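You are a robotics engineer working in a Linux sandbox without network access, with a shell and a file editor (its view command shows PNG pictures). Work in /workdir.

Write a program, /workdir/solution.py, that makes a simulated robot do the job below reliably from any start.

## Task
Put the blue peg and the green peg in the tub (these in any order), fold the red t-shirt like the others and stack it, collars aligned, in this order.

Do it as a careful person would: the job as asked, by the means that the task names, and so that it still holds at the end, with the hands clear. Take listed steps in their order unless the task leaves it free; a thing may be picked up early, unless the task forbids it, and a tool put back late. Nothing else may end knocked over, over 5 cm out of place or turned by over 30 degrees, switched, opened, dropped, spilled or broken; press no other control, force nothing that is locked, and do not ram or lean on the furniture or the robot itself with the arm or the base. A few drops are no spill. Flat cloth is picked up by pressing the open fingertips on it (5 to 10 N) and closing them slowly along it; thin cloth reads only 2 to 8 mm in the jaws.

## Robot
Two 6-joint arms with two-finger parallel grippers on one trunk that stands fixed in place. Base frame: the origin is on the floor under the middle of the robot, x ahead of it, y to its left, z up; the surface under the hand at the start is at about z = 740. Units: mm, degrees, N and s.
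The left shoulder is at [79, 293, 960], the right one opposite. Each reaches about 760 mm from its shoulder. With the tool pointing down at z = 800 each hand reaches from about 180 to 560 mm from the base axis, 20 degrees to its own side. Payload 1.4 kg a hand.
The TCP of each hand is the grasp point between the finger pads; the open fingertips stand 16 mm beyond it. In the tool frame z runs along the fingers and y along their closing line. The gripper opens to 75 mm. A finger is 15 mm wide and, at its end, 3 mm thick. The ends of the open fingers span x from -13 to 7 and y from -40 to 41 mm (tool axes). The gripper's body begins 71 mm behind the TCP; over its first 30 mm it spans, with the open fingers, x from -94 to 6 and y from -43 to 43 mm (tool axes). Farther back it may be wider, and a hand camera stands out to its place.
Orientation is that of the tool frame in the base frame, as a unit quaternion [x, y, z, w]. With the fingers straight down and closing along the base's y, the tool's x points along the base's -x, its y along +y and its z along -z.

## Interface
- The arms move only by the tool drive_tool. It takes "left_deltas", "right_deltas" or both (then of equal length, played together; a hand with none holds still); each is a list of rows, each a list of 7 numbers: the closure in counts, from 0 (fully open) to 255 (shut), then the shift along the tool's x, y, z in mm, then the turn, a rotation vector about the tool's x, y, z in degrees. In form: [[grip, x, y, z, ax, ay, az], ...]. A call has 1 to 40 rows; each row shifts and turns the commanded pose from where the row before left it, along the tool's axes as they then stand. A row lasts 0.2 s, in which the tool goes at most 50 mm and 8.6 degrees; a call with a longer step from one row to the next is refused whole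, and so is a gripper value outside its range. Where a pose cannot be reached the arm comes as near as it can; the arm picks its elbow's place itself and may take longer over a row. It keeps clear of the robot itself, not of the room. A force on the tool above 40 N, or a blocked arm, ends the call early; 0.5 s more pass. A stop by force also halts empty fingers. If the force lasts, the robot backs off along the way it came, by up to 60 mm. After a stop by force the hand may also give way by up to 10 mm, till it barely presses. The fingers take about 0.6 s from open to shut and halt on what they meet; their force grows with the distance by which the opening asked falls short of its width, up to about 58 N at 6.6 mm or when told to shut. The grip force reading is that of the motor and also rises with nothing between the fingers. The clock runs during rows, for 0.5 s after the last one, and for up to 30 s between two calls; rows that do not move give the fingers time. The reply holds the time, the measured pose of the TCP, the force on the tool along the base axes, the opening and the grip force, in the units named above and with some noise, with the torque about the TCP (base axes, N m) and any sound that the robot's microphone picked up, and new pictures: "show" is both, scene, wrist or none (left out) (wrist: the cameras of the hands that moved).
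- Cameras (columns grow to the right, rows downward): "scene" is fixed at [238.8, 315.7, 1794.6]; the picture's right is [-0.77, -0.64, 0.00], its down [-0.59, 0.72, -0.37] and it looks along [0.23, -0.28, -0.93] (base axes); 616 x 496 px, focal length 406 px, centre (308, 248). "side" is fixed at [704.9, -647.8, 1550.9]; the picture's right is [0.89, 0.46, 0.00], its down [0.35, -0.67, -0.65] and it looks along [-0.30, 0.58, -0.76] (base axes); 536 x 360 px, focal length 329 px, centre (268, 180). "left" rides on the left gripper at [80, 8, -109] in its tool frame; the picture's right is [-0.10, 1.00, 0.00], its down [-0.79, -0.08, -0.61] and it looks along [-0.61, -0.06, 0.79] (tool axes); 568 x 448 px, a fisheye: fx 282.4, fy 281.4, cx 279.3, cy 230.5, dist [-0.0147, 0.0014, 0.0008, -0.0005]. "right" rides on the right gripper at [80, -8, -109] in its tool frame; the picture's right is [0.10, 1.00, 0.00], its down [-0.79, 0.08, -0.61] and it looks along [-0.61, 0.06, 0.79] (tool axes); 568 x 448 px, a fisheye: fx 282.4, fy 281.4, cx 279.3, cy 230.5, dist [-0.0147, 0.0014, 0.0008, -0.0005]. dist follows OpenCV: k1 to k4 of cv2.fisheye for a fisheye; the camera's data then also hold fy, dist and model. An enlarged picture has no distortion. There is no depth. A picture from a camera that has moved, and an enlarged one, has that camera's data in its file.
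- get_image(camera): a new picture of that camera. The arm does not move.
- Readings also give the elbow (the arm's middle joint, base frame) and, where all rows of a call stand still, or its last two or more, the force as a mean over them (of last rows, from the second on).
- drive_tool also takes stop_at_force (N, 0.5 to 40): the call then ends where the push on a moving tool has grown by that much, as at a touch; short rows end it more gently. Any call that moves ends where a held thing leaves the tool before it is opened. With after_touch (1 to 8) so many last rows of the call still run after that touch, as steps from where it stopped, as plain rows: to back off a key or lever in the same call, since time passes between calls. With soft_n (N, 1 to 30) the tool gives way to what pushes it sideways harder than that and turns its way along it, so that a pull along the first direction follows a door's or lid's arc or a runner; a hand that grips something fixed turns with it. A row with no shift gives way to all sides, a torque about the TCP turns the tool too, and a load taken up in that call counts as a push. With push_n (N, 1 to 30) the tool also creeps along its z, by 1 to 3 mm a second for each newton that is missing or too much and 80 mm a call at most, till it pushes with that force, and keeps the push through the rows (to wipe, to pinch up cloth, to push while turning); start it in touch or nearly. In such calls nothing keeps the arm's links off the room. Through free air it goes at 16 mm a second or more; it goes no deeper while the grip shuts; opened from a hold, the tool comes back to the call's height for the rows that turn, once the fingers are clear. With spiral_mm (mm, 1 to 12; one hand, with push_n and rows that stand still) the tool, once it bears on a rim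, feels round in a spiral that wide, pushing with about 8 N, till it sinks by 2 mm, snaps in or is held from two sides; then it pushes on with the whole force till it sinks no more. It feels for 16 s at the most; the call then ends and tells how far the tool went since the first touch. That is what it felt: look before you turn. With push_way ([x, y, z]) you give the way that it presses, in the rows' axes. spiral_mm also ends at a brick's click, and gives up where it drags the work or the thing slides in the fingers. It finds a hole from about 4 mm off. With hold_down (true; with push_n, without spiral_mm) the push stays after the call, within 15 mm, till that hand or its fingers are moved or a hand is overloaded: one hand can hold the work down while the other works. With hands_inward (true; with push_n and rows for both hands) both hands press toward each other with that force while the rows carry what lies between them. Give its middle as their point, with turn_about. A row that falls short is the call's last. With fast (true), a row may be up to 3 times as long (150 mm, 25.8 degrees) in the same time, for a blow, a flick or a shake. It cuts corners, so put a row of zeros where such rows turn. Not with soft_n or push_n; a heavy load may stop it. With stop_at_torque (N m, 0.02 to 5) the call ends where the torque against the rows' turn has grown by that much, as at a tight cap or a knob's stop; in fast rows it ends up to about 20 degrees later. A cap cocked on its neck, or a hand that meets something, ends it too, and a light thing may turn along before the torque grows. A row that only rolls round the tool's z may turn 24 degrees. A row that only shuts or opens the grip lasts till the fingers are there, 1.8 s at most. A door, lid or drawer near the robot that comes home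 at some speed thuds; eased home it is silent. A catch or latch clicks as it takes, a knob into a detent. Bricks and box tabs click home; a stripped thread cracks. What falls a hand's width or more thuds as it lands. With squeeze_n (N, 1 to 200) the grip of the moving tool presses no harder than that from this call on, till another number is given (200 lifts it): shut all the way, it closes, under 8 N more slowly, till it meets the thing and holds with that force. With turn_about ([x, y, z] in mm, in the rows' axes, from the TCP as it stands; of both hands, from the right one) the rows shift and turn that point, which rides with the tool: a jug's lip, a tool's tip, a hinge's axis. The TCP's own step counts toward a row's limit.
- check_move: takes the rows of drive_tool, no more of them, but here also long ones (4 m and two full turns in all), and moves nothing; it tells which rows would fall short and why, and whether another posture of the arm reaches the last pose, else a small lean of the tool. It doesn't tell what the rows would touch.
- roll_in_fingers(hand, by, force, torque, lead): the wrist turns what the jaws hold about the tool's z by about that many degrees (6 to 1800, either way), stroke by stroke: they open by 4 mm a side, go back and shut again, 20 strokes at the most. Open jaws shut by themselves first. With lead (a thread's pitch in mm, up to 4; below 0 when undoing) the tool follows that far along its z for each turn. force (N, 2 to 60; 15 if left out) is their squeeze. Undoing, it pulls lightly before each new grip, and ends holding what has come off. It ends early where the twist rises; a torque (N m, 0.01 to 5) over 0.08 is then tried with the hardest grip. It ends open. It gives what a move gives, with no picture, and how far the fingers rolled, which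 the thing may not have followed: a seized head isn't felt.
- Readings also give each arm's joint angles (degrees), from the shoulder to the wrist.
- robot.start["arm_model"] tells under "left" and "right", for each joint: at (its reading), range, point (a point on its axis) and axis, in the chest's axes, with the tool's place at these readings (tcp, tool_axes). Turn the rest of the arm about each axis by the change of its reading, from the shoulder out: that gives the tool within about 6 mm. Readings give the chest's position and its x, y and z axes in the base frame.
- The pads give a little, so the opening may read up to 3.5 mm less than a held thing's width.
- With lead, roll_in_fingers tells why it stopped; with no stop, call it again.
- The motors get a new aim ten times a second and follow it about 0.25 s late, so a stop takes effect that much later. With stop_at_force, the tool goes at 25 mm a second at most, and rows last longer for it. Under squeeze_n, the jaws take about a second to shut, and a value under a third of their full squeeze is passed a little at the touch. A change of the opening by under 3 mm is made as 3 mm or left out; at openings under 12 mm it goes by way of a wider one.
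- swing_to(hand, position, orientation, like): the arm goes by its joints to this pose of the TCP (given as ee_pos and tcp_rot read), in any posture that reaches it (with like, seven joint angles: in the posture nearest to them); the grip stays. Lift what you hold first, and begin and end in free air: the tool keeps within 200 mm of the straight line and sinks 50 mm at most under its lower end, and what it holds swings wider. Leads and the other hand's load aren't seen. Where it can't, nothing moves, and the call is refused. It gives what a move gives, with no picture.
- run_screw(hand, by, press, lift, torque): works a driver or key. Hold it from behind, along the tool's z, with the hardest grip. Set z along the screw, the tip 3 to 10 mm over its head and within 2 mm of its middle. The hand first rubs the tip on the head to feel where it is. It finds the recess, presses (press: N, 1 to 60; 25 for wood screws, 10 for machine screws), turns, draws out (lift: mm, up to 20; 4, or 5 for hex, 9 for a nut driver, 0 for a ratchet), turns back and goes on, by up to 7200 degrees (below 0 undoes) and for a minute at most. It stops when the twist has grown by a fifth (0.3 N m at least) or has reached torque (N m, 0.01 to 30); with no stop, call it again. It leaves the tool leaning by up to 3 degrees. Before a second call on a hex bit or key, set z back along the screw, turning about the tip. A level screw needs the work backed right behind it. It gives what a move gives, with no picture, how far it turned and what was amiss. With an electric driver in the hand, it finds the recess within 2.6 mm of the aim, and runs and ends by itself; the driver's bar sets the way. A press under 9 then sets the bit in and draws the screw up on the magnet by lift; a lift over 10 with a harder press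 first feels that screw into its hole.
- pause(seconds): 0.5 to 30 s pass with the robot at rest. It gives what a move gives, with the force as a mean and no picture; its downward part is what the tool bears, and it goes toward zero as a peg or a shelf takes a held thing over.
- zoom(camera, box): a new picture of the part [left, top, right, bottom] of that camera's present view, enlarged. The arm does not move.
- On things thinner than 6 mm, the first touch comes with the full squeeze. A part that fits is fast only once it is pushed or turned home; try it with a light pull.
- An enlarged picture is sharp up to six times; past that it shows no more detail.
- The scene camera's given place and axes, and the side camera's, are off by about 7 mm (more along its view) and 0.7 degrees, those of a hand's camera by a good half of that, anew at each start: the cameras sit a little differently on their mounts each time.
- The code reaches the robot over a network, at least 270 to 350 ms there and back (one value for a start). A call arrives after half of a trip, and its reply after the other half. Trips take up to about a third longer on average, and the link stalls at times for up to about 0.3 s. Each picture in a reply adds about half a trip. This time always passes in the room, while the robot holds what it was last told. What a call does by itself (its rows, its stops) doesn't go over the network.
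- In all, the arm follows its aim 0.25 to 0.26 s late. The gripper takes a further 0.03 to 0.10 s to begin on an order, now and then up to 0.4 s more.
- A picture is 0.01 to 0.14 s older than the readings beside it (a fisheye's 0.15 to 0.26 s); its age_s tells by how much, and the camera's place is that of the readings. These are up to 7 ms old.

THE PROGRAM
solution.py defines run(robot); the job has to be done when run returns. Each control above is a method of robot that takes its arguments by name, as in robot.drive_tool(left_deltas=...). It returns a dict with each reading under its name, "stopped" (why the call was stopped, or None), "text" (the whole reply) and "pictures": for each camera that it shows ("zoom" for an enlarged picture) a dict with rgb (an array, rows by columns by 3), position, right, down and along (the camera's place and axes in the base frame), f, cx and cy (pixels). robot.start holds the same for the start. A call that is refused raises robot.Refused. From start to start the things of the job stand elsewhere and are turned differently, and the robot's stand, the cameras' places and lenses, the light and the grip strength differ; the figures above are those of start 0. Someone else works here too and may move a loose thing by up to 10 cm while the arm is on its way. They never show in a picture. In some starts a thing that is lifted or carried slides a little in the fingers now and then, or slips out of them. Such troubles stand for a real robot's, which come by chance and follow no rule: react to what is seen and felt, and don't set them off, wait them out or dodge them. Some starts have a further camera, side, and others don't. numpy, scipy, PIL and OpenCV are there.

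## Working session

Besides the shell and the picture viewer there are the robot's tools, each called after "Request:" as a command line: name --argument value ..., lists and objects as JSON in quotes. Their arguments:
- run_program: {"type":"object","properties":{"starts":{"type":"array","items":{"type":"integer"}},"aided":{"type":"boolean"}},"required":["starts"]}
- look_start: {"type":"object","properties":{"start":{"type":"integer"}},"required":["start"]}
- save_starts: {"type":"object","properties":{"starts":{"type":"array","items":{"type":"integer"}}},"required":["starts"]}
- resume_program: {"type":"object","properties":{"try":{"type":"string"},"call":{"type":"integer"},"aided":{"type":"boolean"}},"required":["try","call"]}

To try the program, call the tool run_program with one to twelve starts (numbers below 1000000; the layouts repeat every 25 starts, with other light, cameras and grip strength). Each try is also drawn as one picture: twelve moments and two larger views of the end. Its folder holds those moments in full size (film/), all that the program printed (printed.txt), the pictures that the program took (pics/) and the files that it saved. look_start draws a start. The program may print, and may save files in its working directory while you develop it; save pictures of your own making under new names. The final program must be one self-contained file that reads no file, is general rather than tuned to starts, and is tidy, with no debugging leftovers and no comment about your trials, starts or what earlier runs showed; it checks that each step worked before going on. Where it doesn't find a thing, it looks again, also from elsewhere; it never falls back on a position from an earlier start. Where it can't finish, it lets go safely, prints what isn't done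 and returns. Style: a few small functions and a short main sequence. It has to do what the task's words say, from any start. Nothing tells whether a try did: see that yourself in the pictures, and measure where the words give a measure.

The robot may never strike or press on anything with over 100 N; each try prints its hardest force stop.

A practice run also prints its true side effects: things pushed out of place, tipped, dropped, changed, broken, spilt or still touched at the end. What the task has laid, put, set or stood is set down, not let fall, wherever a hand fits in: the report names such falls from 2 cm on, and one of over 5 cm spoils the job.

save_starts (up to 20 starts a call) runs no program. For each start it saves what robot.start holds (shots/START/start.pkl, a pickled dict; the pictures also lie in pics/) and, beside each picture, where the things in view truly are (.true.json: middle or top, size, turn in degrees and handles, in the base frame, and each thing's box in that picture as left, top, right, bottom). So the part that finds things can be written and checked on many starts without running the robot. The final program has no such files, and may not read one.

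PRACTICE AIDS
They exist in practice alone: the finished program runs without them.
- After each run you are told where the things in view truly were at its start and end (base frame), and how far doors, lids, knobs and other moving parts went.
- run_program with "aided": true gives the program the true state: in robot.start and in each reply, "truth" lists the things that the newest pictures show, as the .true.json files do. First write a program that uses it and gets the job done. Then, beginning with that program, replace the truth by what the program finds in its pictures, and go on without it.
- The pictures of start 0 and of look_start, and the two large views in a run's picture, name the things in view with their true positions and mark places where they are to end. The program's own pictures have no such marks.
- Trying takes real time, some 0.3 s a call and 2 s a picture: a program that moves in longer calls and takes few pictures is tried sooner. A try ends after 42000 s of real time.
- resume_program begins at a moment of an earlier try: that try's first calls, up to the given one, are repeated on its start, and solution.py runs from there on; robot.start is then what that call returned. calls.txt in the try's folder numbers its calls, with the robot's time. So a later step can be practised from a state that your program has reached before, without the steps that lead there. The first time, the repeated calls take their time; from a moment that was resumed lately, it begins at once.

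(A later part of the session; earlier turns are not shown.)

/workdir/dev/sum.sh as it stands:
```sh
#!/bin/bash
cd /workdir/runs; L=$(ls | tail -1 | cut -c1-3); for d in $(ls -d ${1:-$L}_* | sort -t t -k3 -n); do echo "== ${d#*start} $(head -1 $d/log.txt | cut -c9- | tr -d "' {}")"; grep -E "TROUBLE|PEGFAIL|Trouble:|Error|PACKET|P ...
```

```bash
cd /workdir/dev; sed -n 1,330p cloth.py
```

```text
# ---------------------------------------------------------------- folding

COLLAR_X, SHOULDER_LEAST_X = 207.0, 227.0
BITE = 42.0


class Shirt:
    """The red t-shirt: its measures when flat, and its frame and outline as last seen."""

    def __init__(self, rig):
        self.outline = red_outline(rig, MIDDLE, 400, CLOTH)
        self.frame, flat = flat_shirt(self.outline)
        u, v = flat[:, 0], np.abs(flat[:, 1])
        self.length = np.median(u[(u > 0.9 * u.max()) & (v < 120)])
        self.half = np.median(v[(u > 0.6 * self.length) & (u < 0.9 * self.length)])
        sleeve = np.c_[u, v][v > self.half + 15]
        self.cuff = sleeve[sleeve[:, 1].argmax()], sleeve[(sleeve @ [1, 0.3]).argmax()]
        say('SHIRT',self.frame.origin,round(self.frame.yaw,1),round(self.length),round(self.half),*self.cuff)

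    def half_outline(self, side):
        """The outline in the shirt's frame, with v counted toward this side."""
        return self.frame.local(self.outline) * [1, side]

    def look(self, rig, marks):
        """See the shirt anew, knowing it by those parts of its outline that have kept their shape."""
        self.outline = red_outline(rig, self.frame.world(self.length / 2, 0), 340, CLOTH + 2)
        self.frame = follow(self.frame, marks, self.outline)
        say('LOOK',self.frame.origin,round(self.frame.yaw,1),*[np.array([int(np.max(self.half_outline(s)[abs(self.half_outline(s)[:,0]-u)<4,1],initial=0)) for u in (35,100,160,220,280,340,400,425)]) for s in (1,-1)])


def red_outline(rig, centre, radius, height):
    rig.park()
    picture = rig.look(centre, radius)
    say_picture(rig,picture,centre,radius,height)
    return on_plane(picture, red_contour(picture), height)


def check_unmoved(picture, outline):
    seen = on_plane(picture, edge_pixels(picture), CLOTH + 2)
    seen = seen[np.linalg.norm(seen - picture["position"][:2], axis=1) < 280]
    say('unmoved',len(seen),len(seen) and round(np.median(cKDTree(outline).query(seen)[0]),1))
    if len(seen) > 100 and np.median(cKDTree(outline).query(seen)[0]) > 25:
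        raise Trouble("the red t-shirt is not where it was seen")


def slide_into_reach(rig):
    """Draw the flat shirt along under the fingertips till both its ends can be worked on."""
    for _ in range(2):
        shirt = Shirt(rig)
        off_centre = np.clip(abs(shirt.frame.world(shirt.length, 0)[1]) - 55, 0, 45)
        pull = COLLAR_X + abs(shirt.frame.yaw) - off_centre / 3 - shirt.frame.origin[0]
        if off_centre / 6 - 12 < pull < 4:
            return shirt
        pull += 6 if pull > 0 else -12
        u, stage = 80 if pull < 0 else shirt.length - 50, {}
        for arm in rig.arms.values():
            place = shirt.frame.world(u, 115 * SIDE[arm.name])
            frame = arm.least_lean([at(place, TABLE + 60), at(place + [pull, 0], TABLE + 30)], 0)
            stage[arm] = jaws_at(place, np.zeros(2), frame, 50.0, CLOTH)
            rig.approach(arm, place)
        rig.together(raised(stage, 55))
        errors = rig.touch_down(stage)
        rig.move({arm: [dict(tip=key["tip"] + [pull, 0, errors[arm]], press=P['spress'], step=7), dict(rows=1),
                        dict(tip=key["tip"] + [pull, 0, 30], press=0.0, step=15)] for arm, key in stage.items()})
        rig.retreat(*stage)
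    return Shirt(rig)


def jaws_at(inner, outward, frame, gap, floor, **more):
    """One fingertip on the floor at inner, the other one outward of it."""
    return dict(tip=at(inner + outward * gap / 2, floor + 7 * abs(frame[2, 0])), frame=frame, gap=gap, **more)


def raised(stage, height):
    return {arm: dict(key, tip=key["tip"] + height * UP) for arm, key in stage.items()}


def pinch_edges(rig, shirt, edges, depth=BITE, spare=20):
    """Gather edges (arm: place, outward direction, tool axes) against the inner fingers. Gives the depth."""
    def stage(gap, **more):
        return {arm: jaws_at(edge - bite * outward, outward, frame, gap, floors[arm], **more)
                for arm, (edge, outward, frame) in edges.items()}

    for arm, (edge, _, _) in edges.items():
        rig.approach(arm, edge)
    for more in (0, 7, 13):
        bite, gap, floors = depth + more, depth + more + spare, dict.fromkeys(edges, TABLE + 2)
        pictures = rig.together(raised(stage(gap), 55), dict.fromkeys(edges, {}), show="wrist")["pictures"]
        for arm in edges:
            check_unmoved(mounted(pictures[arm.name], arm, arm.reading, arm.q), shirt.outline)
        floors = {arm: TABLE + 2 + error for arm, error in rig.touch_down(stage(gap)).items()}
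        rig.together(*[stage(gap * share, press=2.0) for share in np.linspace(7 / 8, 0, 8)],
                     stage(SHUT, rows=2), stage(SHUT, press=0.0))
        if all(arm.width > 1.2 for arm in edges):
            return bite
        say('MISSED')
        rig.move({arm: [dict(gap=30.0, rows=2), dict(tip=arm.goal["tip"] + 30 * UP)] for arm in edges})
    raise Trouble("the cloth would not be pinched")


def turn_over(rig, arm, end, frame, rise, wipe):
    """Carry a pinched edge along an arc, let it go and stroke it flat."""
    start, keys = arm.goal, []
    for share in np.linspace(0.1, 1, 10):
        key = blend(start, dict(start, tip=end, frame=frame), (1 - np.cos(np.pi * share)) / 2)
        keys.append(dict(key, tip=key["tip"] + UP * rise * np.sin(np.pi * share), step=25))
    rig.move({arm: keys})
    let_go(rig, {arm: wipe})


def let_go(rig, wipes):
    routes = {}
    for arm, wipe in wipes.items():
        end = arm.goal["tip"] + wipe
        back = unit(arm.base - end[:2])
        routes[arm] = [dict(gap=26.0, rows=2), dict(rows=2), dict(tip=end, step=12),
                       dict(tip=end + at(10 * back, 25), step=15), dict(tip=end + at(30 * back, 55))]
    rig.move(routes)
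    rig.retreat(*wipes)


def nearer_arm(rig, *places):
    return min(rig.arms.values(), key=lambda arm: max(np.linalg.norm(place - arm.base) for place in places))


def fold_hem(rig, shirt, side, crease):
    """Turn the lower part of one side in."""
    outline = shirt.half_outline(side)
    outline = outline[outline[:, 0] > 0.55 * shirt.length]
    corner = outline[(outline @ [0.6, 1.0]).argmax()]

    def edge_point(distance):
        ring = outline[np.abs(np.linalg.norm(outline - corner, axis=1) - distance) < 4]
        return ring[(ring @ [-1, 0.3]).argmax()]

    yaw = shirt.frame.yaw + side * np.clip(0.6 * bearing(edge_point(15) - edge_point(65)), -5, 20)
    edge, outward = shirt.frame.world(*edge_point(P['back']) * [1, side]), along(yaw + 90 * side)
    end = at(shirt.frame.world(shirt.length - P['back'], (2 * crease - shirt.half + BITE - P['more']) * side), CLOTH + 12)
    wipe = at(P['wipe'] * along(shirt.frame.yaw - side * P['wdir']), P['wrise'])
    arm = nearer_arm(rig, edge, (end + wipe)[:2])
    first = arm.least_lean([at(edge - BITE * outward, CLOTH), at(edge, CLOTH + 50)], yaw)
    last = arm.least_lean([end + wipe, end + 40 * UP], shirt.frame.yaw - 10 * side,
                          least=int(np.degrees(np.arccos(-first[2, 2]))))
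    say('hem',arm.name,first[:,2],last[:,2])
    pinch_edges(rig, shirt, {arm: (edge, outward, first)})
    turn_over(rig, arm, end, last, P['rise'], wipe)


def fold_sleeve(rig, shirt, side, crease):
    """Lay a sleeve over onto the back, which turns the upper part of that side in."""
    arm, outline = rig.left if side > 0 else rig.right, shirt.half_outline(side)
    upper, lower = shirt.cuff
    middle, turn = upper + P['share'] * (lower - upper), bearing(lower - upper)
    edge = shirt.frame.world(*(middle + outline[outline[:, 1].argmax()] - upper) * [1, side])
    before, after = shirt.frame.yaw + side * turn, shirt.frame.yaw - side * turn
    bite = pinch_edges(rig, shirt, {arm: (edge, along(before + 90 * side), attitude(before))}, P['sbite'])
    u, v = middle - bite * along(turn + 90)
    short = P['short1'] if shirt.half_outline(-side)[:, 1].max() > shirt.half else P['short2']
    end = at(shirt.frame.world(u, (2 * crease - v + short) * side), CLOTH + 14)
    wipe = at(P['swipe'] * along(after - 90 * side), 4)
    last = arm.least_lean([end + 70 * UP, end + wipe], after, bearing(end[:2] - arm.base))
    turn_over(rig, arm, end, last, 0.85 * (v - crease), wipe)


def fold_side(rig, shirt, side, crease):
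    """Fold one side in along the line v = crease."""
    marks = shirt.frame.local(shirt.outline)[shirt.half_outline(side)[:, 1] < 55][::2]
    for _ in range(6):
        u, v = shirt.half_outline(side).T
        try:
            if v[u > 0.8 * shirt.length].max() > crease + 30:
                fold_hem(rig, shirt, side, crease)
            elif v.max() > crease + 70:
                fold_sleeve(rig, shirt, side, crease)
            else:
                return
        except Trouble as trouble:
            let_go_safely(rig, trouble)
        shirt.look(rig, marks)
    raise Trouble("a side of the red t-shirt is not folded in")


def shoulder_axes(arm, frame, pitch, roll=0.0, toe=0.0):
    return attitude(frame.yaw - (90 + toe) * SIDE[arm.name], pitch, roll * SIDE[arm.name])


def shoulder_hold(frame, grips, u, height, pitch, roll=0.0):
    stage = {}
    for arm, grip in grips.items():
        tip = at(frame.world(*(grip + [u, P['spread'] * SIDE[arm.name]])), TABLE + height)
        choices = [shoulder_axes(arm, frame, pitch + more, roll) for more in range(0, 22, 3)]
        stage[arm] = dict(tip=tip, frame=next((axes for axes in choices if arm.reaches(tip, axes, elbow=24)), choices[-1]), step=25)
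    return stage


def grip_shoulders(rig, shirt):
    """Pinch both shoulders of the strip. Gives a frame midway between the grips, and their places in it."""
    for margin, more in ((P['margin'], 0), (12, 7), (9, 12)):
        edges = {}
        for arm in rig.arms.values():
            u, v = shirt.half_outline(SIDE[arm.name]).T
            across = v[(u > 35) & (u < 60)].max() - margin
            edges[arm] = np.array([u[np.abs(v - across) < 4].min(), across * SIDE[arm.name]])
            rig.approach(arm, shirt.frame.world(100, 230 * SIDE[arm.name]))
        say('shoulders',np.array(list(edges.values())).ravel())
        u, v = np.mean(list(edges.values()), axis=0)
        frame, grips = Frame(shirt.frame.world(u, v), shirt.frame.yaw), {arm: edges[arm] - [u, v] for arm in edges}
        cramped = SHOULDER_LEAST_X - min(frame.world(*grip)[0] for grip in grips.values())
        depth = min(P['cbite'] + more + 2 * max(cramped, 0), 52)
        say('depth',depth)
        try:
            rig.together(shoulder_hold(frame, grips, 45, 100, 24))
            bite = pinch_edges(rig, shirt, {arm: (frame.world(*grip), -along(frame.yaw - P['toe'] * SIDE[arm.name]),
                                                  shoulder_axes(arm, frame, 24, toe=P['toe'])) for arm, grip in grips.items()}, depth, 14)
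            return Frame(frame.world(bite, 0), frame.yaw), grips, shirt.length - u - bite
        except Trouble as trouble:
            let_go_safely(rig, trouble)
            shirt.look(rig, shirt.frame.local(shirt.outline)[::2])
    raise Trouble("the shoulders of the red t-shirt would not be pinched")


def find_hem(rig, frame, expected):
    """The middle of the strip's hem in this frame, unless the hands hide it."""
    picture = rig.look(frame.world(expected, 0), 200)
    u, v = frame.local(on_plane(picture, red_contour(picture), CLOTH)).T
    end = np.max(u[np.abs(v) < 50], initial=0)
    v = v[np.abs(u - end) < 25]
    say('hem seen',round(end),round(expected),len(v) and (round(v.min()),round(v.max())))
    if abs(end - expected) > 30:
        return np.array([expected, 0.0])
    return np.array([end, (v.min() + v.max()) / 2 if np.ptp(v) > 145 else 0.0])


def fold_collar(rig, shirt):
    """Lift the strip by its shoulders and lay its upper half over the lower one."""
    frame, grips, hanging = grip_shoulders(rig, shirt)
    rig.together(shoulder_hold(frame, grips, 0, 60, 24), shoulder_hold(frame, grips, -10, P['h'], 30))
    hem, half = find_hem(rig, frame, hanging - 0.66 * P['h']), shirt.length / 2
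    crease = Frame(frame.world(hem[0] - half, 0), frame.yaw + bearing([half, hem[1]]))
    radius, way = hanging - half + P['over'], []
    for angle in np.linspace(0.2, np.pi / 2, 7):
        slack = 1 - P['slack'] * np.sin(2 * angle)
        way.append(shoulder_hold(crease, grips, slack * radius * np.sin(angle), 30 + slack * (radius - 22) * np.cos(angle),
                                 30 - 4 * angle, P['croll'] * angle / 1.57))
    rig.together(*way)
    let_go(rig, dict.fromkeys(grips, np.zeros(3)))
    return Frame(crease.world(half / 2, 0), crease.yaw)


# ---------------------------------------------------------------- stacking

PILE_TOP = TABLE + 42
HAND_CAMERA, CAMERA_LEAST_X, CAMERA_LEAST_Z = np.array([80.0, 0.0, -109.0]), 190.0, 895.0
SCOOP_TILT, SCOOP_GAP = 66, 50.0


def squared(outline, yaw):
    """Middle frame and size of a roughly rectangular outline, headed near yaw."""
    hull = cv2.approxPolyDP(cv2.convexHull(outline.astype(np.float32)), 2, True)[:, 0]
    edges = (np.roll(hull, 1, 0) - hull) @ [1, 1j]
    turn = np.degrees(np.angle(np.sum(np.abs(edges) ** 2 * np.exp(4j * np.angle(edges))))) / 4
    return boxed(outline, yaw + wrap(turn - yaw, 90))


def yellow_outline(picture, centre=np.array([330.0, 0.0]), radius=650):
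    rgb, places = top_view(picture, centre, radius, PILE_TOP - 8, 2.0)
    glare = np.maximum(0, rgb[..., 0] / 500 - 0.4)
    strength = (yellowness(dict(rgb=rgb)) + glare) * (rgb.max(2) > 45) * (np.abs(places[..., 0] - 350) < 230)
    level = (cv2.blur(strength, (45, 45)).max() + np.median(strength[strength > 0])) / 2
    found = contours(cv2.morphologyEx((strength > level).astype(np.uint8), cv2.MORPH_OPEN, np.ones((3, 3))))
    if found and area(found[0]) * 4 > 10000:
        return places[tuple(found[0].astype(int).T[::-1])]
    return None


def view_from_above(rig, place):
    arm, tip = rig.right, at(place, 990)
    rig.approach(arm, place)
    frame = arm.least_lean([tip], -90, bearing(place - arm.base))
    picture = rig.peek(arm, dict(tip=tip, frame=frame, gap=OPEN))
    rig.park(arm)
    return picture


def find_pile(rig):
    """Frame at the middle of the top folded shirt, headed toward its collar, and its size."""
    place = centroid(rig.find(yellow_outline, "the pile"))
    outline = yellow_outline(view_from_above(rig, place), place, 260)
    if outline is None:
        raise Trouble("the pile is not where it was seen")
    pile, size = max((squared(outline, yaw) for yaw in (0, 90)), key=lambda box: box[1][0])
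    u, v = pile.local(outline).T
    if (np.abs(v) + u).max() > (np.abs(v) - u).max() + 4:
        pile = Frame(pile.origin, wrap(pile.yaw + 180))
    say('PILE hand',pile.origin,round(pile.yaw,1),size,round(mirror_axis(outline).yaw,1),round((np.abs(v) + u).max() - (np.abs(v) - u).max()))
    seen = yellow_outline(rig.look(pile.origin, 220), pile.origin, 200)
    if seen is not None:
        pile = Frame(follow(pile, pile.local(outline), seen).origin, pile.yaw)
    say('PILE',pile.origin)
    return pile, size + 8


def side_hold(arm, packet, u, v, splay, floor, tilt, gap=SHUT, back=0.0, rear=0.0, **more):
    """Fingers pointing in from the packet's side, the lower one at (u, v) on the floor, or back from there."""
    outward, angle, spread = packet.yaw + 90 * SIDE[arm.name] + splay, np.radians(tilt), max(gap, 10) / 2
    place = packet.world(u, v * SIDE[arm.name]) + along(outward) * (back / np.cos(np.radians(splay)) - spread * np.cos(angle))
    frame = spin(at(along(outward), 0) * np.radians(rear * SIDE[arm.name])) @ leaning(wrap(outward + 90, 180), outward + 180, tilt)
    return dict(tip=at(place, floor + (3 + spread) * np.sin(angle)), gap=gap, frame=frame, **more)


def plan_landing(rig, pile, v):
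    """Where the left hand holds the packet, where it lets go, and where the right hand then draws it."""
    arm = rig.left

    def cost(choice):
        return np.sum(((np.array(choice) - [P['g'], 0, 0, 0]) / [8, 6, 22, 30]) ** 2)

    for u, ahead, aside, splay in sorted(product(range(P['g'], 110, 5), range(0, 30, 5), range(0, 110, 8),
                                                 range(-40, 50, 5)), key=cost):
        goal = Frame(pile.world(ahead, 0), pile.yaw)
        target = Frame(goal.world(aside * (115 - u) / 70, aside), pile.yaw)
        low, high = (side_hold(arm, target, u, v, splay, PILE_TOP + height, P['ltilt'], rear=rear)
                     for height, rear in ((8, 0), (P['low'], P['rear'])))
        if within_reach(arm, low, high):
            say('PLAN',u,ahead,aside,splay)
            return u, splay, target, goal
    raise Trouble("the left hand cannot reach the pile")
```

```bash
cd /workdir/dev; sed -n 331,700p cloth.py
```

```text
def within_reach(arm, *keys):
    def clear(key):
        tcp, axes = arm.chain(arm.inverse(key["tip"], key["frame"])[0])[:2]
        x, _, z = tcp + axes @ HAND_CAMERA
        return x > CAMERA_LEAST_X or z > CAMERA_LEAST_Z

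    return all(arm.reaches(key["tip"], key["frame"], elbow=24) and clear(key) for key in keys)


def scoop_splay(arm, packet, u, v, wanted):
    """The direction nearest to the wanted one from which a hand gets under the packet."""
    for splay in sorted(range(-25, 30, 5), key=lambda splay: abs(splay - wanted)):
        if within_reach(arm, *(side_hold(arm, packet, u, v, splay, TABLE + height, SCOOP_TILT, SCOOP_GAP, back)
                               for height, back in ((0, 0), (0, 60), (90, 60)))):
            return splay
    raise Trouble(f"the {arm.name} hand cannot get under the folded t-shirt")


def scoop_up(rig, hold):
    """Slide the lower fingers under the packet's sides and shut the jaws."""
    def stage(height, back, gap=SCOOP_GAP, **more):
        return {arm: hold(arm, floors[arm] + height, SCOOP_TILT, gap=gap, back=back, **more) for arm in floors}

    floors, outside = dict.fromkeys(rig.arms.values(), TABLE), P['depth'] + 24
    for arm, key in stage(0, outside + 120).items():
        rig.approach(arm, key["tip"][:2] + [50, 0])
    rig.together(stage(90, outside))
    floors = {arm: TABLE + error for arm, error in rig.touch_down(stage(0, outside)).items()}
    rig.together(stage(10, outside, press=0.0), stage(1, outside - 4, step=4), stage(1, 0, step=7), stage(1, 0))
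    rig.together(stage(1, 0, SHUT, rows=6), stage(1, 0, SHUT, rows=3), squeeze_n=25)
    check_packet_held(rig)


def check_packet_held(rig):
    if min(arm.width for arm in rig.arms.values()) < 2:
        raise Trouble("the folded t-shirt is not in both hands")


def lay_off(rig, arm, hold):
    """Open a side hold, and draw the fingers out sideways."""
    opened = hold(gap=26.0, rows=3)
    rig.move({arm: [hold(step=6), opened, dict(rows=2),
                    dict(tip=opened["tip"] + [0, 52 * SIDE[arm.name], 10], step=10)]}, squeeze_n=200, show='wrist')


def stack(rig, packet, width, pile):
    """Carry the packet in both hands, and lay it on the pile backward, which draws its hanging collar end out."""
    left, right, v = rig.left, rig.right, width / 2 - P['depth']
    u, splay, target, goal = plan_landing(rig, pile, v)
    first = {left: scoop_splay(left, packet, u, v, splay), right: scoop_splay(right, packet, u, v, P['rsplay'])}
    say('PLAN first',*first.values())

    def holds(frame, floor, sag, share=1.0, rear=0.0, **more):
        def right_hold(tilt, out=0, **more):
            return side_hold(right, frame, u, v - 2 * sag + out, first[right] + (P['rsplay'] - first[right]) * share, floor, tilt, rear=rear * P['rshare'] * tilt / 50, **more)

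        tilt = next((tilt for tilt in range(int(58 - 8 * share), 0, -3)
                     if within_reach(right, right_hold(tilt), right_hold(tilt, 55 * (sag < 2)))), 0)
        return {right: right_hold(tilt, **more), left: side_hold(left, frame, u, v, first[left] + (splay - first[left]) * share,
                                                         floor, SCOOP_TILT + (P['ltilt'] - SCOOP_TILT) * share, rear=rear, **more)}

    def between(a, b, share):
        return Frame(a.origin + (b.origin - a.origin) * share, a.yaw + (b.yaw - a.yaw) * share)

    high, rear, sag = PILE_TOP + P['H'] - u, P['rear'], P['sag']
    overs = (Frame(target.world(ahead, aside), target.yaw)
             for ahead in range(int(P['sweep'] - u - pile.local(target.origin)[0]), 0, -10) for aside in range(0, ahead + 30, 5))
    over = next((frame for frame in overs if within_reach(left, holds(frame, high, 0, rear=rear)[left])), target)
    say('PLAN over',target.local(over.origin),[round(np.degrees(np.arccos(-holds(f,PILE_TOP+h,g,rear=r)[right]['frame'][2,2]))) for f,h,g,r in ((over,P['H']-u,sag,rear),(target,P['low'],sag,rear),(target,8,1,0))])
    scoop_up(rig, lambda arm, *more, **named: side_hold(arm, packet, u, v, first[arm], *more, **named))
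    rig.together(holds(Frame(packet.world(0, -sag), packet.yaw), high - 45, sag, 0, step=12),
                 *[holds(between(packet, over, share), high, sag, share, rear * share, step=25)
                   for share in (0.25, 0.5, 0.75, 1)], show='wrist'); side_view(rig,pile.world(110,0),220)
    check_packet_held(rig)
    rig.together(holds(between(over, target, 0.1), high - 25, sag, rear=rear, step=12),
                 holds(between(over, target, 0.75), PILE_TOP + P['low'] + 5, sag, rear=rear, step=10),
                 holds(target, PILE_TOP + P['low'], sag, rear=rear, step=10), show='wrist'); side_view(rig,pile.world(110,0),220)
    rig.together(holds(target, PILE_TOP + 22, P['loose'], rear=rear / 3, step=6), show='wrist')
    for arm, frame in ((left, target), (right, goal)):
        rig.move({arm: [holds(frame, PILE_TOP + 20, P['loose'], step=6)[arm]]})
        floor = PILE_TOP + 8 + arm.shortfall()[2]
        lay_off(rig, arm, lambda **more: holds(frame, floor, P['loose'], **more)[arm])
    rig.retreat(left, right)


def find_packet(rig, expected):
    """Frame at the middle of the folded shirt's crease, its length, and its width where it is to be held."""
    outline = red_outline(rig, expected.origin, 240, TABLE + 14)
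    box, size = squared(outline, expected.yaw)
    u, v = box.local(outline).T
    crease = np.percentile(u[(u < 0) & (np.abs(v) < 60)], 30)
    beside = np.abs(u - crease - 80) < 45
    left, right = np.median(v[beside & (v > 0)]), np.median(v[beside & (v < 0)])
    say('PACKET',box.origin,round(box.yaw,1),size,'fill',round(area(outline)/size.prod(),2),'sides',round(left),round(right)); dump(rig,'packet')
    return Frame(box.world(crease, (left + right) / 2), box.yaw), u.max() - crease, left - right


def check_stacked(rig, pile, size):
    picture = view_from_above(rig, pile.origin)
    outline = on_plane(picture, red_contour(picture), PILE_TOP + 12)
    say_picture(rig,picture,pile.origin,200,PILE_TOP+12)
    local = pile.local(outline)
    say('RESULT',local.min(0)+size/2,local.max(0)-size/2,round(squared(outline,pile.yaw)[0].yaw-pile.yaw,1))
    if np.abs(np.r_[local.min(0) + size / 2, local.max(0) - size / 2]).max() > 25:
        raise Trouble("the red t-shirt does not lie square on the pile")


def fold_and_stack(rig):
    _, size = find_pile(rig)
    shirt = slide_into_reach(rig)
    first = -1 if shirt.frame.world(shirt.length, 0)[1] > 0 else 1
    for side in (first, -first):
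        fold_side(rig, shirt, side, size[1] / 2)
    truth(rig,'strip')
    folded = fold_collar(rig, shirt)
    pile, _ = find_pile(rig); truth(rig,'packet')
    packet, length, width = find_packet(rig, folded)
    stack(rig, packet, width, Frame(pile.world(P['ahead'] - length / 2, P['side']), pile.yaw))
    P['pile']=pile
    check_stacked(rig, pile, size)
```

```bash
cd /workdir/dev; ./sum.sh 023 'TRUTH|shoulders|hem seen|depth' | cut -c1-200 | head -150; cat sheet.py
```

```text
== 125 
 TRUTH strip top 38.0 mid (0 0 8) neck (-194 10 2) hem (188 -19 35) (221 -9 16) slv (-110 69 11) (-117 -57 27) 
 shoulders [ 21.6  77.7  20.2 -70.5]
 depth 34
  280.6 grip_shoulders l goal [300.7  96.4 840. ] off [-0.6  4.5 -0.5] rot [-0.   0.3 -1.3] F [-0.2  1.   2.8] w 25.6 
  280.6 grip_shoulders r goal [294.6 -63.6 840. ] off [ 1.1 -1.4 -1.4] rot [0.3 0.5 0.7] F [0.6 0.4 1.8] w 26.0 
 hem seen 202 212 (-86, 55)
 TRUTH packet top 42.0 mid (0 0 16) neck (112 -6 2) hem (51 -27 18) (82 -18 15) slv (17 30 19) (18 81 1) 
 PACKET [410.8  12.9] -2.1 [225.  188.6] fill 0.9 sides 94 -94
 PLAN 70 0 0 0
 PLAN first 0 -25
 PLAN over [110.   5.] [15, 52, 47]
 RESULT [  4.1 -10.8] [2.9 1.6] 0.5
 TRUTH final top 39.0 mid (-11 -5 15) neck (100 -2 1) hem (59 -12 11) (70 -39 5) slv (30 19 13) (2 65 1) 
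 TRUTH final top 35.0 mid (-10 -5 13) neck (100 -1 1) hem (60 -12 11) (70 -39 5) slv (30 19 13) (2 66 1) 
 [231.7  14.6] -1.6 [92 89 84 82 80 77 59 62] [84 86 85 85 84 82 77 75]
== 126 sag:6,rear:15,spread:3
 TRUTH strip top 30.0 mid (0 0 8) neck (-198 -16 2) hem (210 42 13) (213 -13 16) slv (-102 54 24) (-103 -52 19) 
 shoulders [ 13.4  74.   14.3 -68.2]
 depth 34
  297.3 grip_shoulders l goal [281.4  33.2 840. ] off [-0.4  3.2  0.7] rot [-0.2  0.2 -0.8] F [0.5 0.4 2.3] w 25.7 
  297.3 grip_shoulders r goal [ 286.5 -114.8  840. ] off [ 0.8 -2.7 -0.2] rot [0.4 0.2 1. ] F [1.2 0.  1.5] w 26.2 
 MISSED
 hem seen 216 213 (-82, 108)
 TRUTH packet top 38.0 mid (0 0 13) neck (116 0 2) hem (80 39 9) (82 -26 8) slv (46 -24 10) (5 -38 18) 
 PACKET [411.6 -28.3] 4.1 [232.7 205.7] fill 0.88 sides 102 -100
 PLAN 70 0 8 -25
 PLAN first -25 -25
 PLAN over [104.  85.] [51, 51, 29]
 RESULT [-24.5 -13.5] [-3.9 18.8] 6.1
 TRUTH final top 40.0 mid (-13 1 14) neck (98 11 1) hem (72 76 10) (64 -30 8) slv (34 -22 6) (2 -27 17) 
 TRUTH final top 39.0 mid (-13 1 13) neck (98 11 1) hem (72 76 10) (64 -31 8) slv (34 -22 6) (3 -27 17) 
 [225.2 -45.4] 1.7 [ 84  95  97  99 102 103 105 104] [82 84 82 82 86 84 82 80]
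== 127 g:60,rear:20,sbite:46
 TRUTH strip top 41.0 mid (0 0 8) neck (-195 -27 2) hem (201 64 15) (217 15 17) slv (-114 39 11) (-100 -79 17) 
 shoulders [ 14.7  70.1  13.7 -73.4]
 depth 34
  314.2 grip_shoulders l goal [277.7  33.2 840. ] off [2.3 2.6 2.8] rot [-0.5  0.  -0.6] F [ 1.3 -0.4  1.7] w 25.8 
  314.2 grip_shoulders r goal [ 306.4 -119.5  840. ] off [ 0.4 -0.9  0.5] rot [0.3 0.3 0.7] F [1.2 0.3 2.2] w 25.5 
 MISSED
 MISSED
 hem seen 210 206 (-94, -36)
 TRUTH packet top 41.0 mid (0 0 14) neck (110 24 5) hem (76 33 9) (89 -19 13) slv (17 50 23) (-53 87 12) 
 PACKET [419.7 -12.6] 10.9 [228.2 200.4] fill 0.87 sides 96 -99
 PLAN 60 0 8 -15
 PLAN first -15 -25
 PLAN over [113.  20.] [21, 51, 38]
 RESULT [-5.2 -9.9] [-0.3 12.7] 6.3
 TRUTH final top 39.0 mid (-14 7 14) neck (99 29 1) hem (72 49 12) (68 -30 8) slv (21 47 28) (-52 90 8) 
 TRUTH final top 38.0 mid (-14 7 13) neck (99 29 1) hem (72 49 12) (68 -30 8) slv (22 46 27) (-49 88 -2) 
 [233.6 -52.8] 11.0 [82 86 81 78 80 80 85 86] [86 91 96 98 98 99 97 96]
== 128 g:80,slack:0
 TRUTH strip top 32.0 mid (0 0 7) neck (-195 -20 2) hem (208 12 17) (214 -8 17) slv (-122 55 21) (-110 -63 12) 
 shoulders [ 21.   78.   19.6 -75.7]
 depth 34
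  286.2 grip_shoulders l goal [293.5  56.  840. ] off [1.6 1.  4.2] rot [-0.8 -0.2 -0.1] F [ 0.  -0.2  2.2] w 25.8 
  286.2 grip_shoulders r goal [ 303.7 -109.4  840. ] off [ 0.6 -1.3 -0. ] rot [0.1 0.2 0.3] F [2.9 0.2 0. ] w 26.1 
 hem seen 206 210 (-82, 86)
 TRUTH packet top 39.0 mid (0 0 15) neck (112 -4 2) hem (72 13 15) (77 -12 16) slv (23 -95 6) (39 64 17) 
 PACKET [408.6 -21.5] 0.2 [227.6 192.8] fill 0.87 sides 93 -87
 PLAN 80 0 0 -5
 PLAN first -5 -25
 PLAN over [100.   0.] [5, 39, 35]
 RESULT [1.6 1.8] [3.2 6.6] -1.2
 TRUTH final top 38.0 mid (-7 0 14) neck (105 -8 1) hem (70 27 7) (70 -30 19) slv (11 -103 8) (37 67 15) 
 TRUTH final top 35.0 mid (-7 -1 13) neck (105 -11 1) hem (69 27 7) (70 -31 20) slv (12 -102 8) (37 67 15) 
 [233.6 -32.4] 4.0 [92 93 92 92 90 87 82 79] [90 85 81 80 80 80 78 77]
== 129 sag:6,low:45,spread:3,sbite:46
 TRUTH strip top 31.0 mid (0 0 9) neck (-195 -11 2) hem (213 49 30) (193 43 11) slv (-105 5 24) (-109 -73 20) 
 shoulders [ 21.2  77.9  15.2 -71.7]
 depth 41.478690896258854
  300.7 grip_shoulders l goal [267.8 164.7 840. ] off [0.2 2.  0.9] rot [-0.   0.4 -1. ] F [ 5.2 -0.8 -0.1] w 25.5 
  300.7 grip_shoulders r goal [275.7   9.3 840. ] off [ 0.9 -1.5  0.3] rot [0.2 0.2 0.7] F [ 0.5 -0.2  1.7] w 25.7 
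 hem seen 204 208 (-75, 73)
 TRUTH packet top 37.0 mid (0 0 15) neck (110 10 2) hem (80 22 19) (55 17 10) slv (60 -62 11) (7 112 1) 
 PACKET [387.3 107.3] 6.3 [229.7 207.9] fill 0.79 sides 80 -98
 PLAN 70 0 8 -30
 PLAN first -20 -25
 PLAN over [104.   0.] [30, 52, 29]
 RESULT [-20.6  -8. ] [-10.   -3.6] -0.6
 TRUTH final top 42.0 mid (-12 -4 15) neck (98 -5 6) hem (68 1 16) (49 -3 15) slv (37 -77 13) (-11 64 0) 
<run_path>.Trouble: a hand fell short of its way
 [209.1  78.2] 5.1 [92 86 82 81 81 77 70 69] [84 89 91 91 86 77 65 61]
== 130 g:60,sag:4,rear:10,slack:0
 TROUBLE the right hand cannot reach [ 574. -257.  839.]
 TROUBLE the right hand cannot reach [ 572. -253.  838.]
 TRUTH strip top 31.0 mid (0 0 8) neck (-192 -1 2) hem (221 45 22) (194 42 13) slv (-112 48 12) (-110 -71 30) 
 shoulders [ 27.9  81.6  21.4 -69.9]
 depth 34
  305.4 grip_shoulders l goal [272.  175.8 840. ] off [1.2 2.7 0.6] rot [-0.4  0.2 -1. ] F [4.1 0.2 0.9] w 25.6 
  305.4 grip_shoulders r goal [275.9  12.2 840. ] off [ 2.1 -2.1  0.3] rot [0.2 0.3 0.6] F [ 0.9 -0.3  2.4] w 26.0 
 hem seen 214 207 (-82, 70)
 TRUTH packet top 40.0 mid (0 0 14) neck (120 14 3) hem (75 13 19) (50 15 9) slv (26 46 24) (43 78 5) 
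 PACKET [404.2  93.7] 3.6 [239.3 178. ] fill 0.91 sides 85 -88
 PLAN 60 0 8 -20
 PLAN first -20 -25
 PLAN over [113.  10.] [50, 50, 38]
 RESULT [-25.8  -4.2] [-6.1 -1.7] 1.4
 TRUTH final top 39.0 mid (-12 -2 15) neck (100 17 1) hem (63 21 10) (41 3 7) slv (25 32 31) (36 74 9) 
<run_path>.Trouble: a hand fell short of its way
 [204.8  83.7] 3.6 [94 89 81 76 80 85 90 91] [83 83 88 88 82 71 60 55]
== 131 rear:15,sweep:160
 TRUTH strip top 34.0 mid (0 0 8) neck (-194 2 2) hem (210 28 19) (197 11 18) slv (-111 57 11) (-110 -68 23) 
 shoulders [ 27.5  77.1  18.6 -70.9]
 depth 34
  303.4 grip_shoulders l goal [296.8 102.6 840. ] off [-1.4  3.6 -0.7] rot [ 0.2  0.5 -1.2] F [ 3.7 -2.2  0.4] w 26.0 
  303.4 grip_shoulders r goal [290.6 -57.6 840. ] off [ 0.9 -1.7 -0.9] rot [-0.2  0.5  0.9] F [ 0.8 -0.3  1.7] w 26.3 
 hem seen 218 212 (-84, 80)
 TRUTH packet top 52.0 mid (0 0 15) neck (100 -10 2) hem (72 6 9) (58 -6 9) slv (29 49 31) (43 72 10) 
 PACKET [420.   23.6] -2.7 [228.5 187. ] fill 0.87 sides 92 -92
 PLAN 70 0 0 30
 PLAN first 25 -25
 PLAN over [ 80. 100.] [51, 51, 41]
 RESULT [-3.7  0.8] [-3.2 20.2] 6.5
 TRUTH final top 60.0 mid (-17 8 17) neck (89 23 1) hem (39 58 7) (37 14 8) slv (17 46 41) (13 85 33) 
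 TRUTH final top 56.0 mid (-17 8 15) neck (89 23 1) hem (40 58 7) (37 13 8) slv (17 46 39) (10 90 34) 
 [225.7  18.2] 1.0 [91 86 80 77 83 87 91 91] [83 89 90 90 87 82 74 68]
== 132 sag:4,spread:3,slack:0
 TROUBLE the right hand cannot reach [ 575. -388.  838.]
 TRUTH strip top 30.0 mid (0 0 7) neck (-199 -8 2) hem (211 43 18) (221 -16 17) slv (-106 49 10) (-103 -70 23) 
 shoulders [ 19.9  74.7  14.5 -73.9]
 depth 34
  311.4 grip_shoulders l goal [278.5 116.5 840. ] off [-0.1  2.6  0.3] rot [-0.   0.5 -0.7] F [ 4.4 -1.5  0.4] w 25.9 
  311.4 grip_shoulders r goal [286.2 -38.  840. ] off [ 0.5 -2.7 -0.1] rot [0.1 0.4 1.1] F [-0.2  0.4  2. ] w 25.9 
 hem seen 211 215 (-50, 85)
 TRUTH packet top 37.0 mid (0 0 13) neck (115 16 2) hem (68 23 17) (77 -43 9) slv (32 29 14) (18 99 11) 
 PACKET [409.6  44.5] 6.7 [233.8 207.3] fill 0.88 sides 98 -101
 PLAN 70 0 0 -5
 PLAN first -5 -25
 PLAN over [110.  10.] [15, 52, 38]
 RESULT [-8.6 -1.1] [ 3.3 18.4] -1.8
 TRUTH final top 37.0 mid (-17 5 13) neck (104 12 1) hem (51 34 14) (47 -68 6) slv (51 20 7) (12 102 3) 
 TRUTH final top 32.0 mid (-17 4 11) neck (104 12 1) hem (51 34 14) (48 -68 5) slv (51 20 7) (13 103 4) 
 [220.5  33.6] 4.9 [89 85 83 81 83 82 84 84] [ 86  92  96  98 100 101 103 101]
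== 133 sbite:46
 TRUTH strip top 34.0 mid (0 0 8) neck (-197 -4 2) hem (216 27 6) (216 10 16) slv (-113 52 12) (-115 -63 28) 
 shoulders [ 17.2  71.9  14.3 -70.9]
 depth 34
  291.9 grip_shoulders l goal [280.7  71.5 840. ] off [2.5 0.1 1.5] rot [-0.7 -0.3 -0.3] F [1.3 0.4 2. ] w 26.2 
  291.9 grip_shoulders r goal [287.1 -83.2 840. ] off [ 2.2 -0.4  1.9] rot [0.6 0.  0.1] F [3.5 0.6 0.6] w 26.2 
 hem seen 0 213 (-134, -74)
 TRUTH packet top 42.0 mid (0 0 15) neck (120 3 2) hem (79 9 5) (78 -8 14) slv (30 -13 7) (-2 22 10) 
 PACKET [398.8   0.8] 2.6 [229.8 182.5] fill 0.92 sides 90 -91
 PLAN 70 5 24 -25
 PLAN first -25 -25
 PLAN over [89. 30.] [18, 46, 35]
 RESULT [9.8 5.5] [8.5 4.9] 1.2
 TRUTH final top 40.0 mid (-11 3 15) neck (106 9 1) hem (73 27 5) (64 -8 9) slv (18 -5 6) (-10 20 12) 
 TRUTH final top 40.0 mid (-11 3 13) neck (106 9 1) hem (73 27 5) (64 -8 9) slv (18 -5 6) (-10 20 11) 
 [223.3 -10. ] 3.4 [85 85 80 79 77 73 72 70] [81 87 89 88 86 85 80 78]
import sys,glob,cv2,numpy as np,os
# sheet.py cols width glob...   (globs relative to /workdir/runs; 'L' = last run number)
cols=int(sys.argv[1]);W=int(sys.argv[2]);last=sorted(os.listdir('/workdir/runs'))[-1][:3]
fs=[]
for g in sys.argv[3:]:
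    g,*sl=g.split('@');f=sorted(glob.glob('/workdir/runs/'+(last+g[1:] if g[0]=='L' else g)))
    fs+=eval('f['+sl[0]+']') if sl else f
I=[cv2.imread(f) for f in fs];H=int(W*np.median([i.shape[0]/i.shape[1] for i in I]));O=[]
for f,i in zip(fs,I):
    s=min(W/i.shape[1],H/i.shape[0]);i=cv2.resize(i,None,fx=s,fy=s,interpolation=cv2.INTER_AREA)[:H,:W]
    i=cv2.copyMakeBorder(i,0,H-i.shape[0],0,W-i.shape[1],0);cv2.putText(i,f.split('runs/')[1].replace('pics/','').replace('_start','s')[:-4],(3,14),0,.5,(0,255,255),1);O.append(i)
while len(O)%cols:O.append(O[0]*0)
cv2.imwrite('/workdir/m0.png',np.vstack([np.hstack(O[k:k+cols]) for k in range(0,len(O),cols)]));print(len(fs))
```

```bash
cd /workdir/dev; python3 sheet.py 4 1600 '/workdir/runs/023_*/packet.png'; ls /workdir/runs/023_start131 /workdir/runs/023_start131/pics | head -120
```

```text
/workdir/runs/023_start131:
calls.txt
film
film.png
final.png
lag.txt
log.txt
o00.png
o01.png
o02.png
o03.png
o04.png
o05.png
packet.png
pics
printed.txt
solution.py
state_cal.txt
state_final.txt
state_o00.txt
state_o01.txt
state_o02.txt
state_o03.txt
state_o04.txt
state_o05.txt
state_packet.txt

/workdir/runs/023_start131/pics:
000_left.json
000_left.png
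000_right.json
000_right.png
000_scene.json
000_scene.png
000_side.json
000_side.png
003_zoom.json
003_zoom.png
006_left.json
006_left.png
007_left.json
007_left.png
008_left.json
008_left.png
010_left.json
010_left.png
011_left.json
011_left.png
013_left.json
013_left.png
017_right.json
017_right.png
018_right.json
018_right.png
020_right.json
020_right.png
021_right.json
021_right.png
023_right.json
023_right.png
024_right.json
024_right.png
027_scene.json
027_scene.png
028_zoom.json
028_zoom.png
029_zoom.json
029_zoom.png
031_left.json
031_left.png
044_zoom.json
044_zoom.png
045_zoom.json
045_zoom.png
048_right.json
048_right.png
055_right.json
055_right.png
061_right.json
061_right.png
064_zoom.json
064_zoom.png
065_zoom.json
065_zoom.png
067_left.json
067_left.png
079_zoom.json
079_zoom.png
080_zoom.json
080_zoom.png
083_right.json
083_right.png
089_right.json
089_right.png
094_right.json
094_right.png
097_zoom.json
097_zoom.png
099_right.json
099_right.png
102_zoom.json
102_zoom.png
103_zoom.json
103_zoom.png
113_zoom.json
113_zoom.png
116_right.json
116_right.png
124_zoom.json
124_zoom.png
127_right.json
127_right.png
135_zoom.json
135_zoom.png
137_left.json
137_left.png
146_zoom.json
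146_zoom.png
148_left.json
148_left.png
numpy/_core/fromnumeric.py:3860: RuntimeWarning: Mean of empty slice.
  return _methods._mean(a, axis=axis, dtype=dtype,
numpy/_core/_methods.py:144: RuntimeWarning: invalid value encountered in scalar divide
  ret = ret.dtype.type(ret / rcount)
Traceback (most recent call last):
  File "/workdir/dev/sheet.py", line 8, in <module>
    I=[cv2.imread(f) for f in fs];H=int(W*np.median([i.shape[0]/i.shape[1] for i in I]));O=[]
                                    ~~~^^^^^^^^^^^^^^^^^^^^^^^^^^^^^^^^^^^^^^^^^^^^^^^^^
ValueError: cannot convert float NaN to integer
```

View /workdir/m0.png

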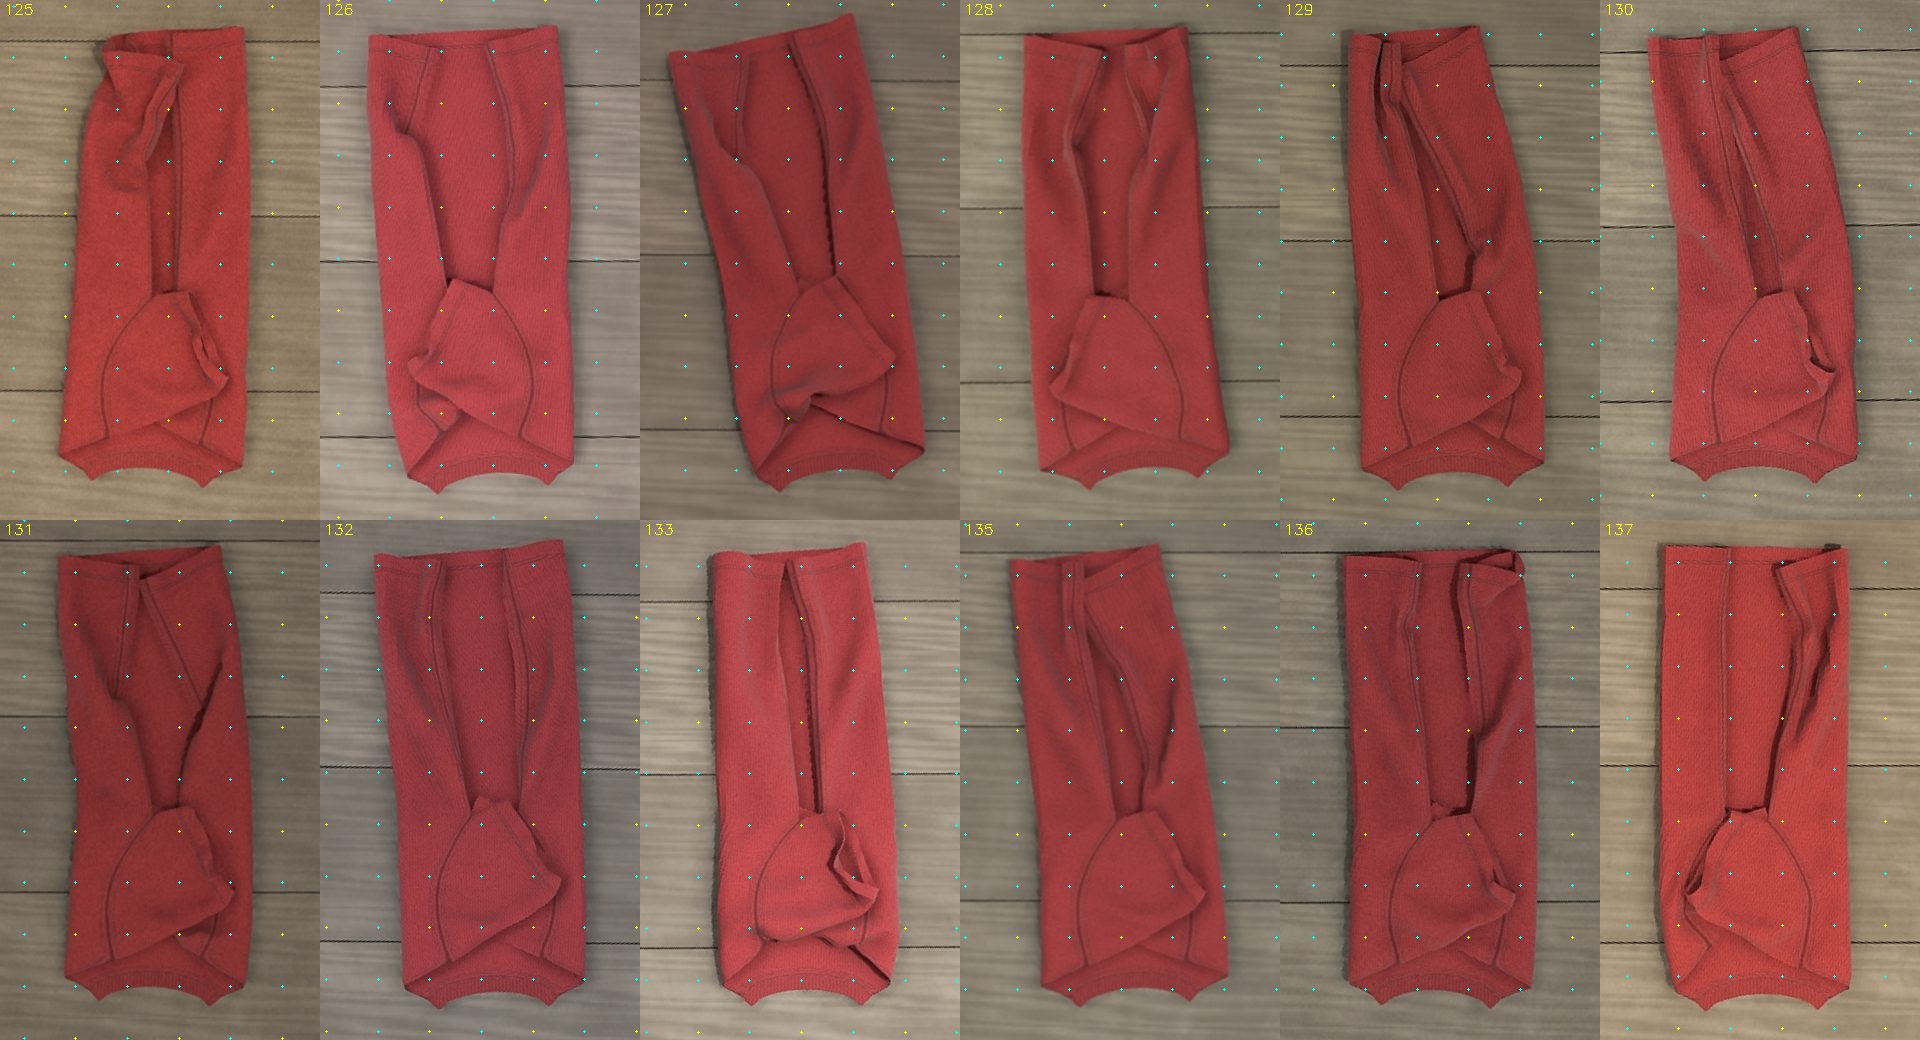

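```bash
cd /workdir/dev; python3 sheet.py 6 320 '023_*/packet.png' '023_*/final.png'
```

```text
24
```

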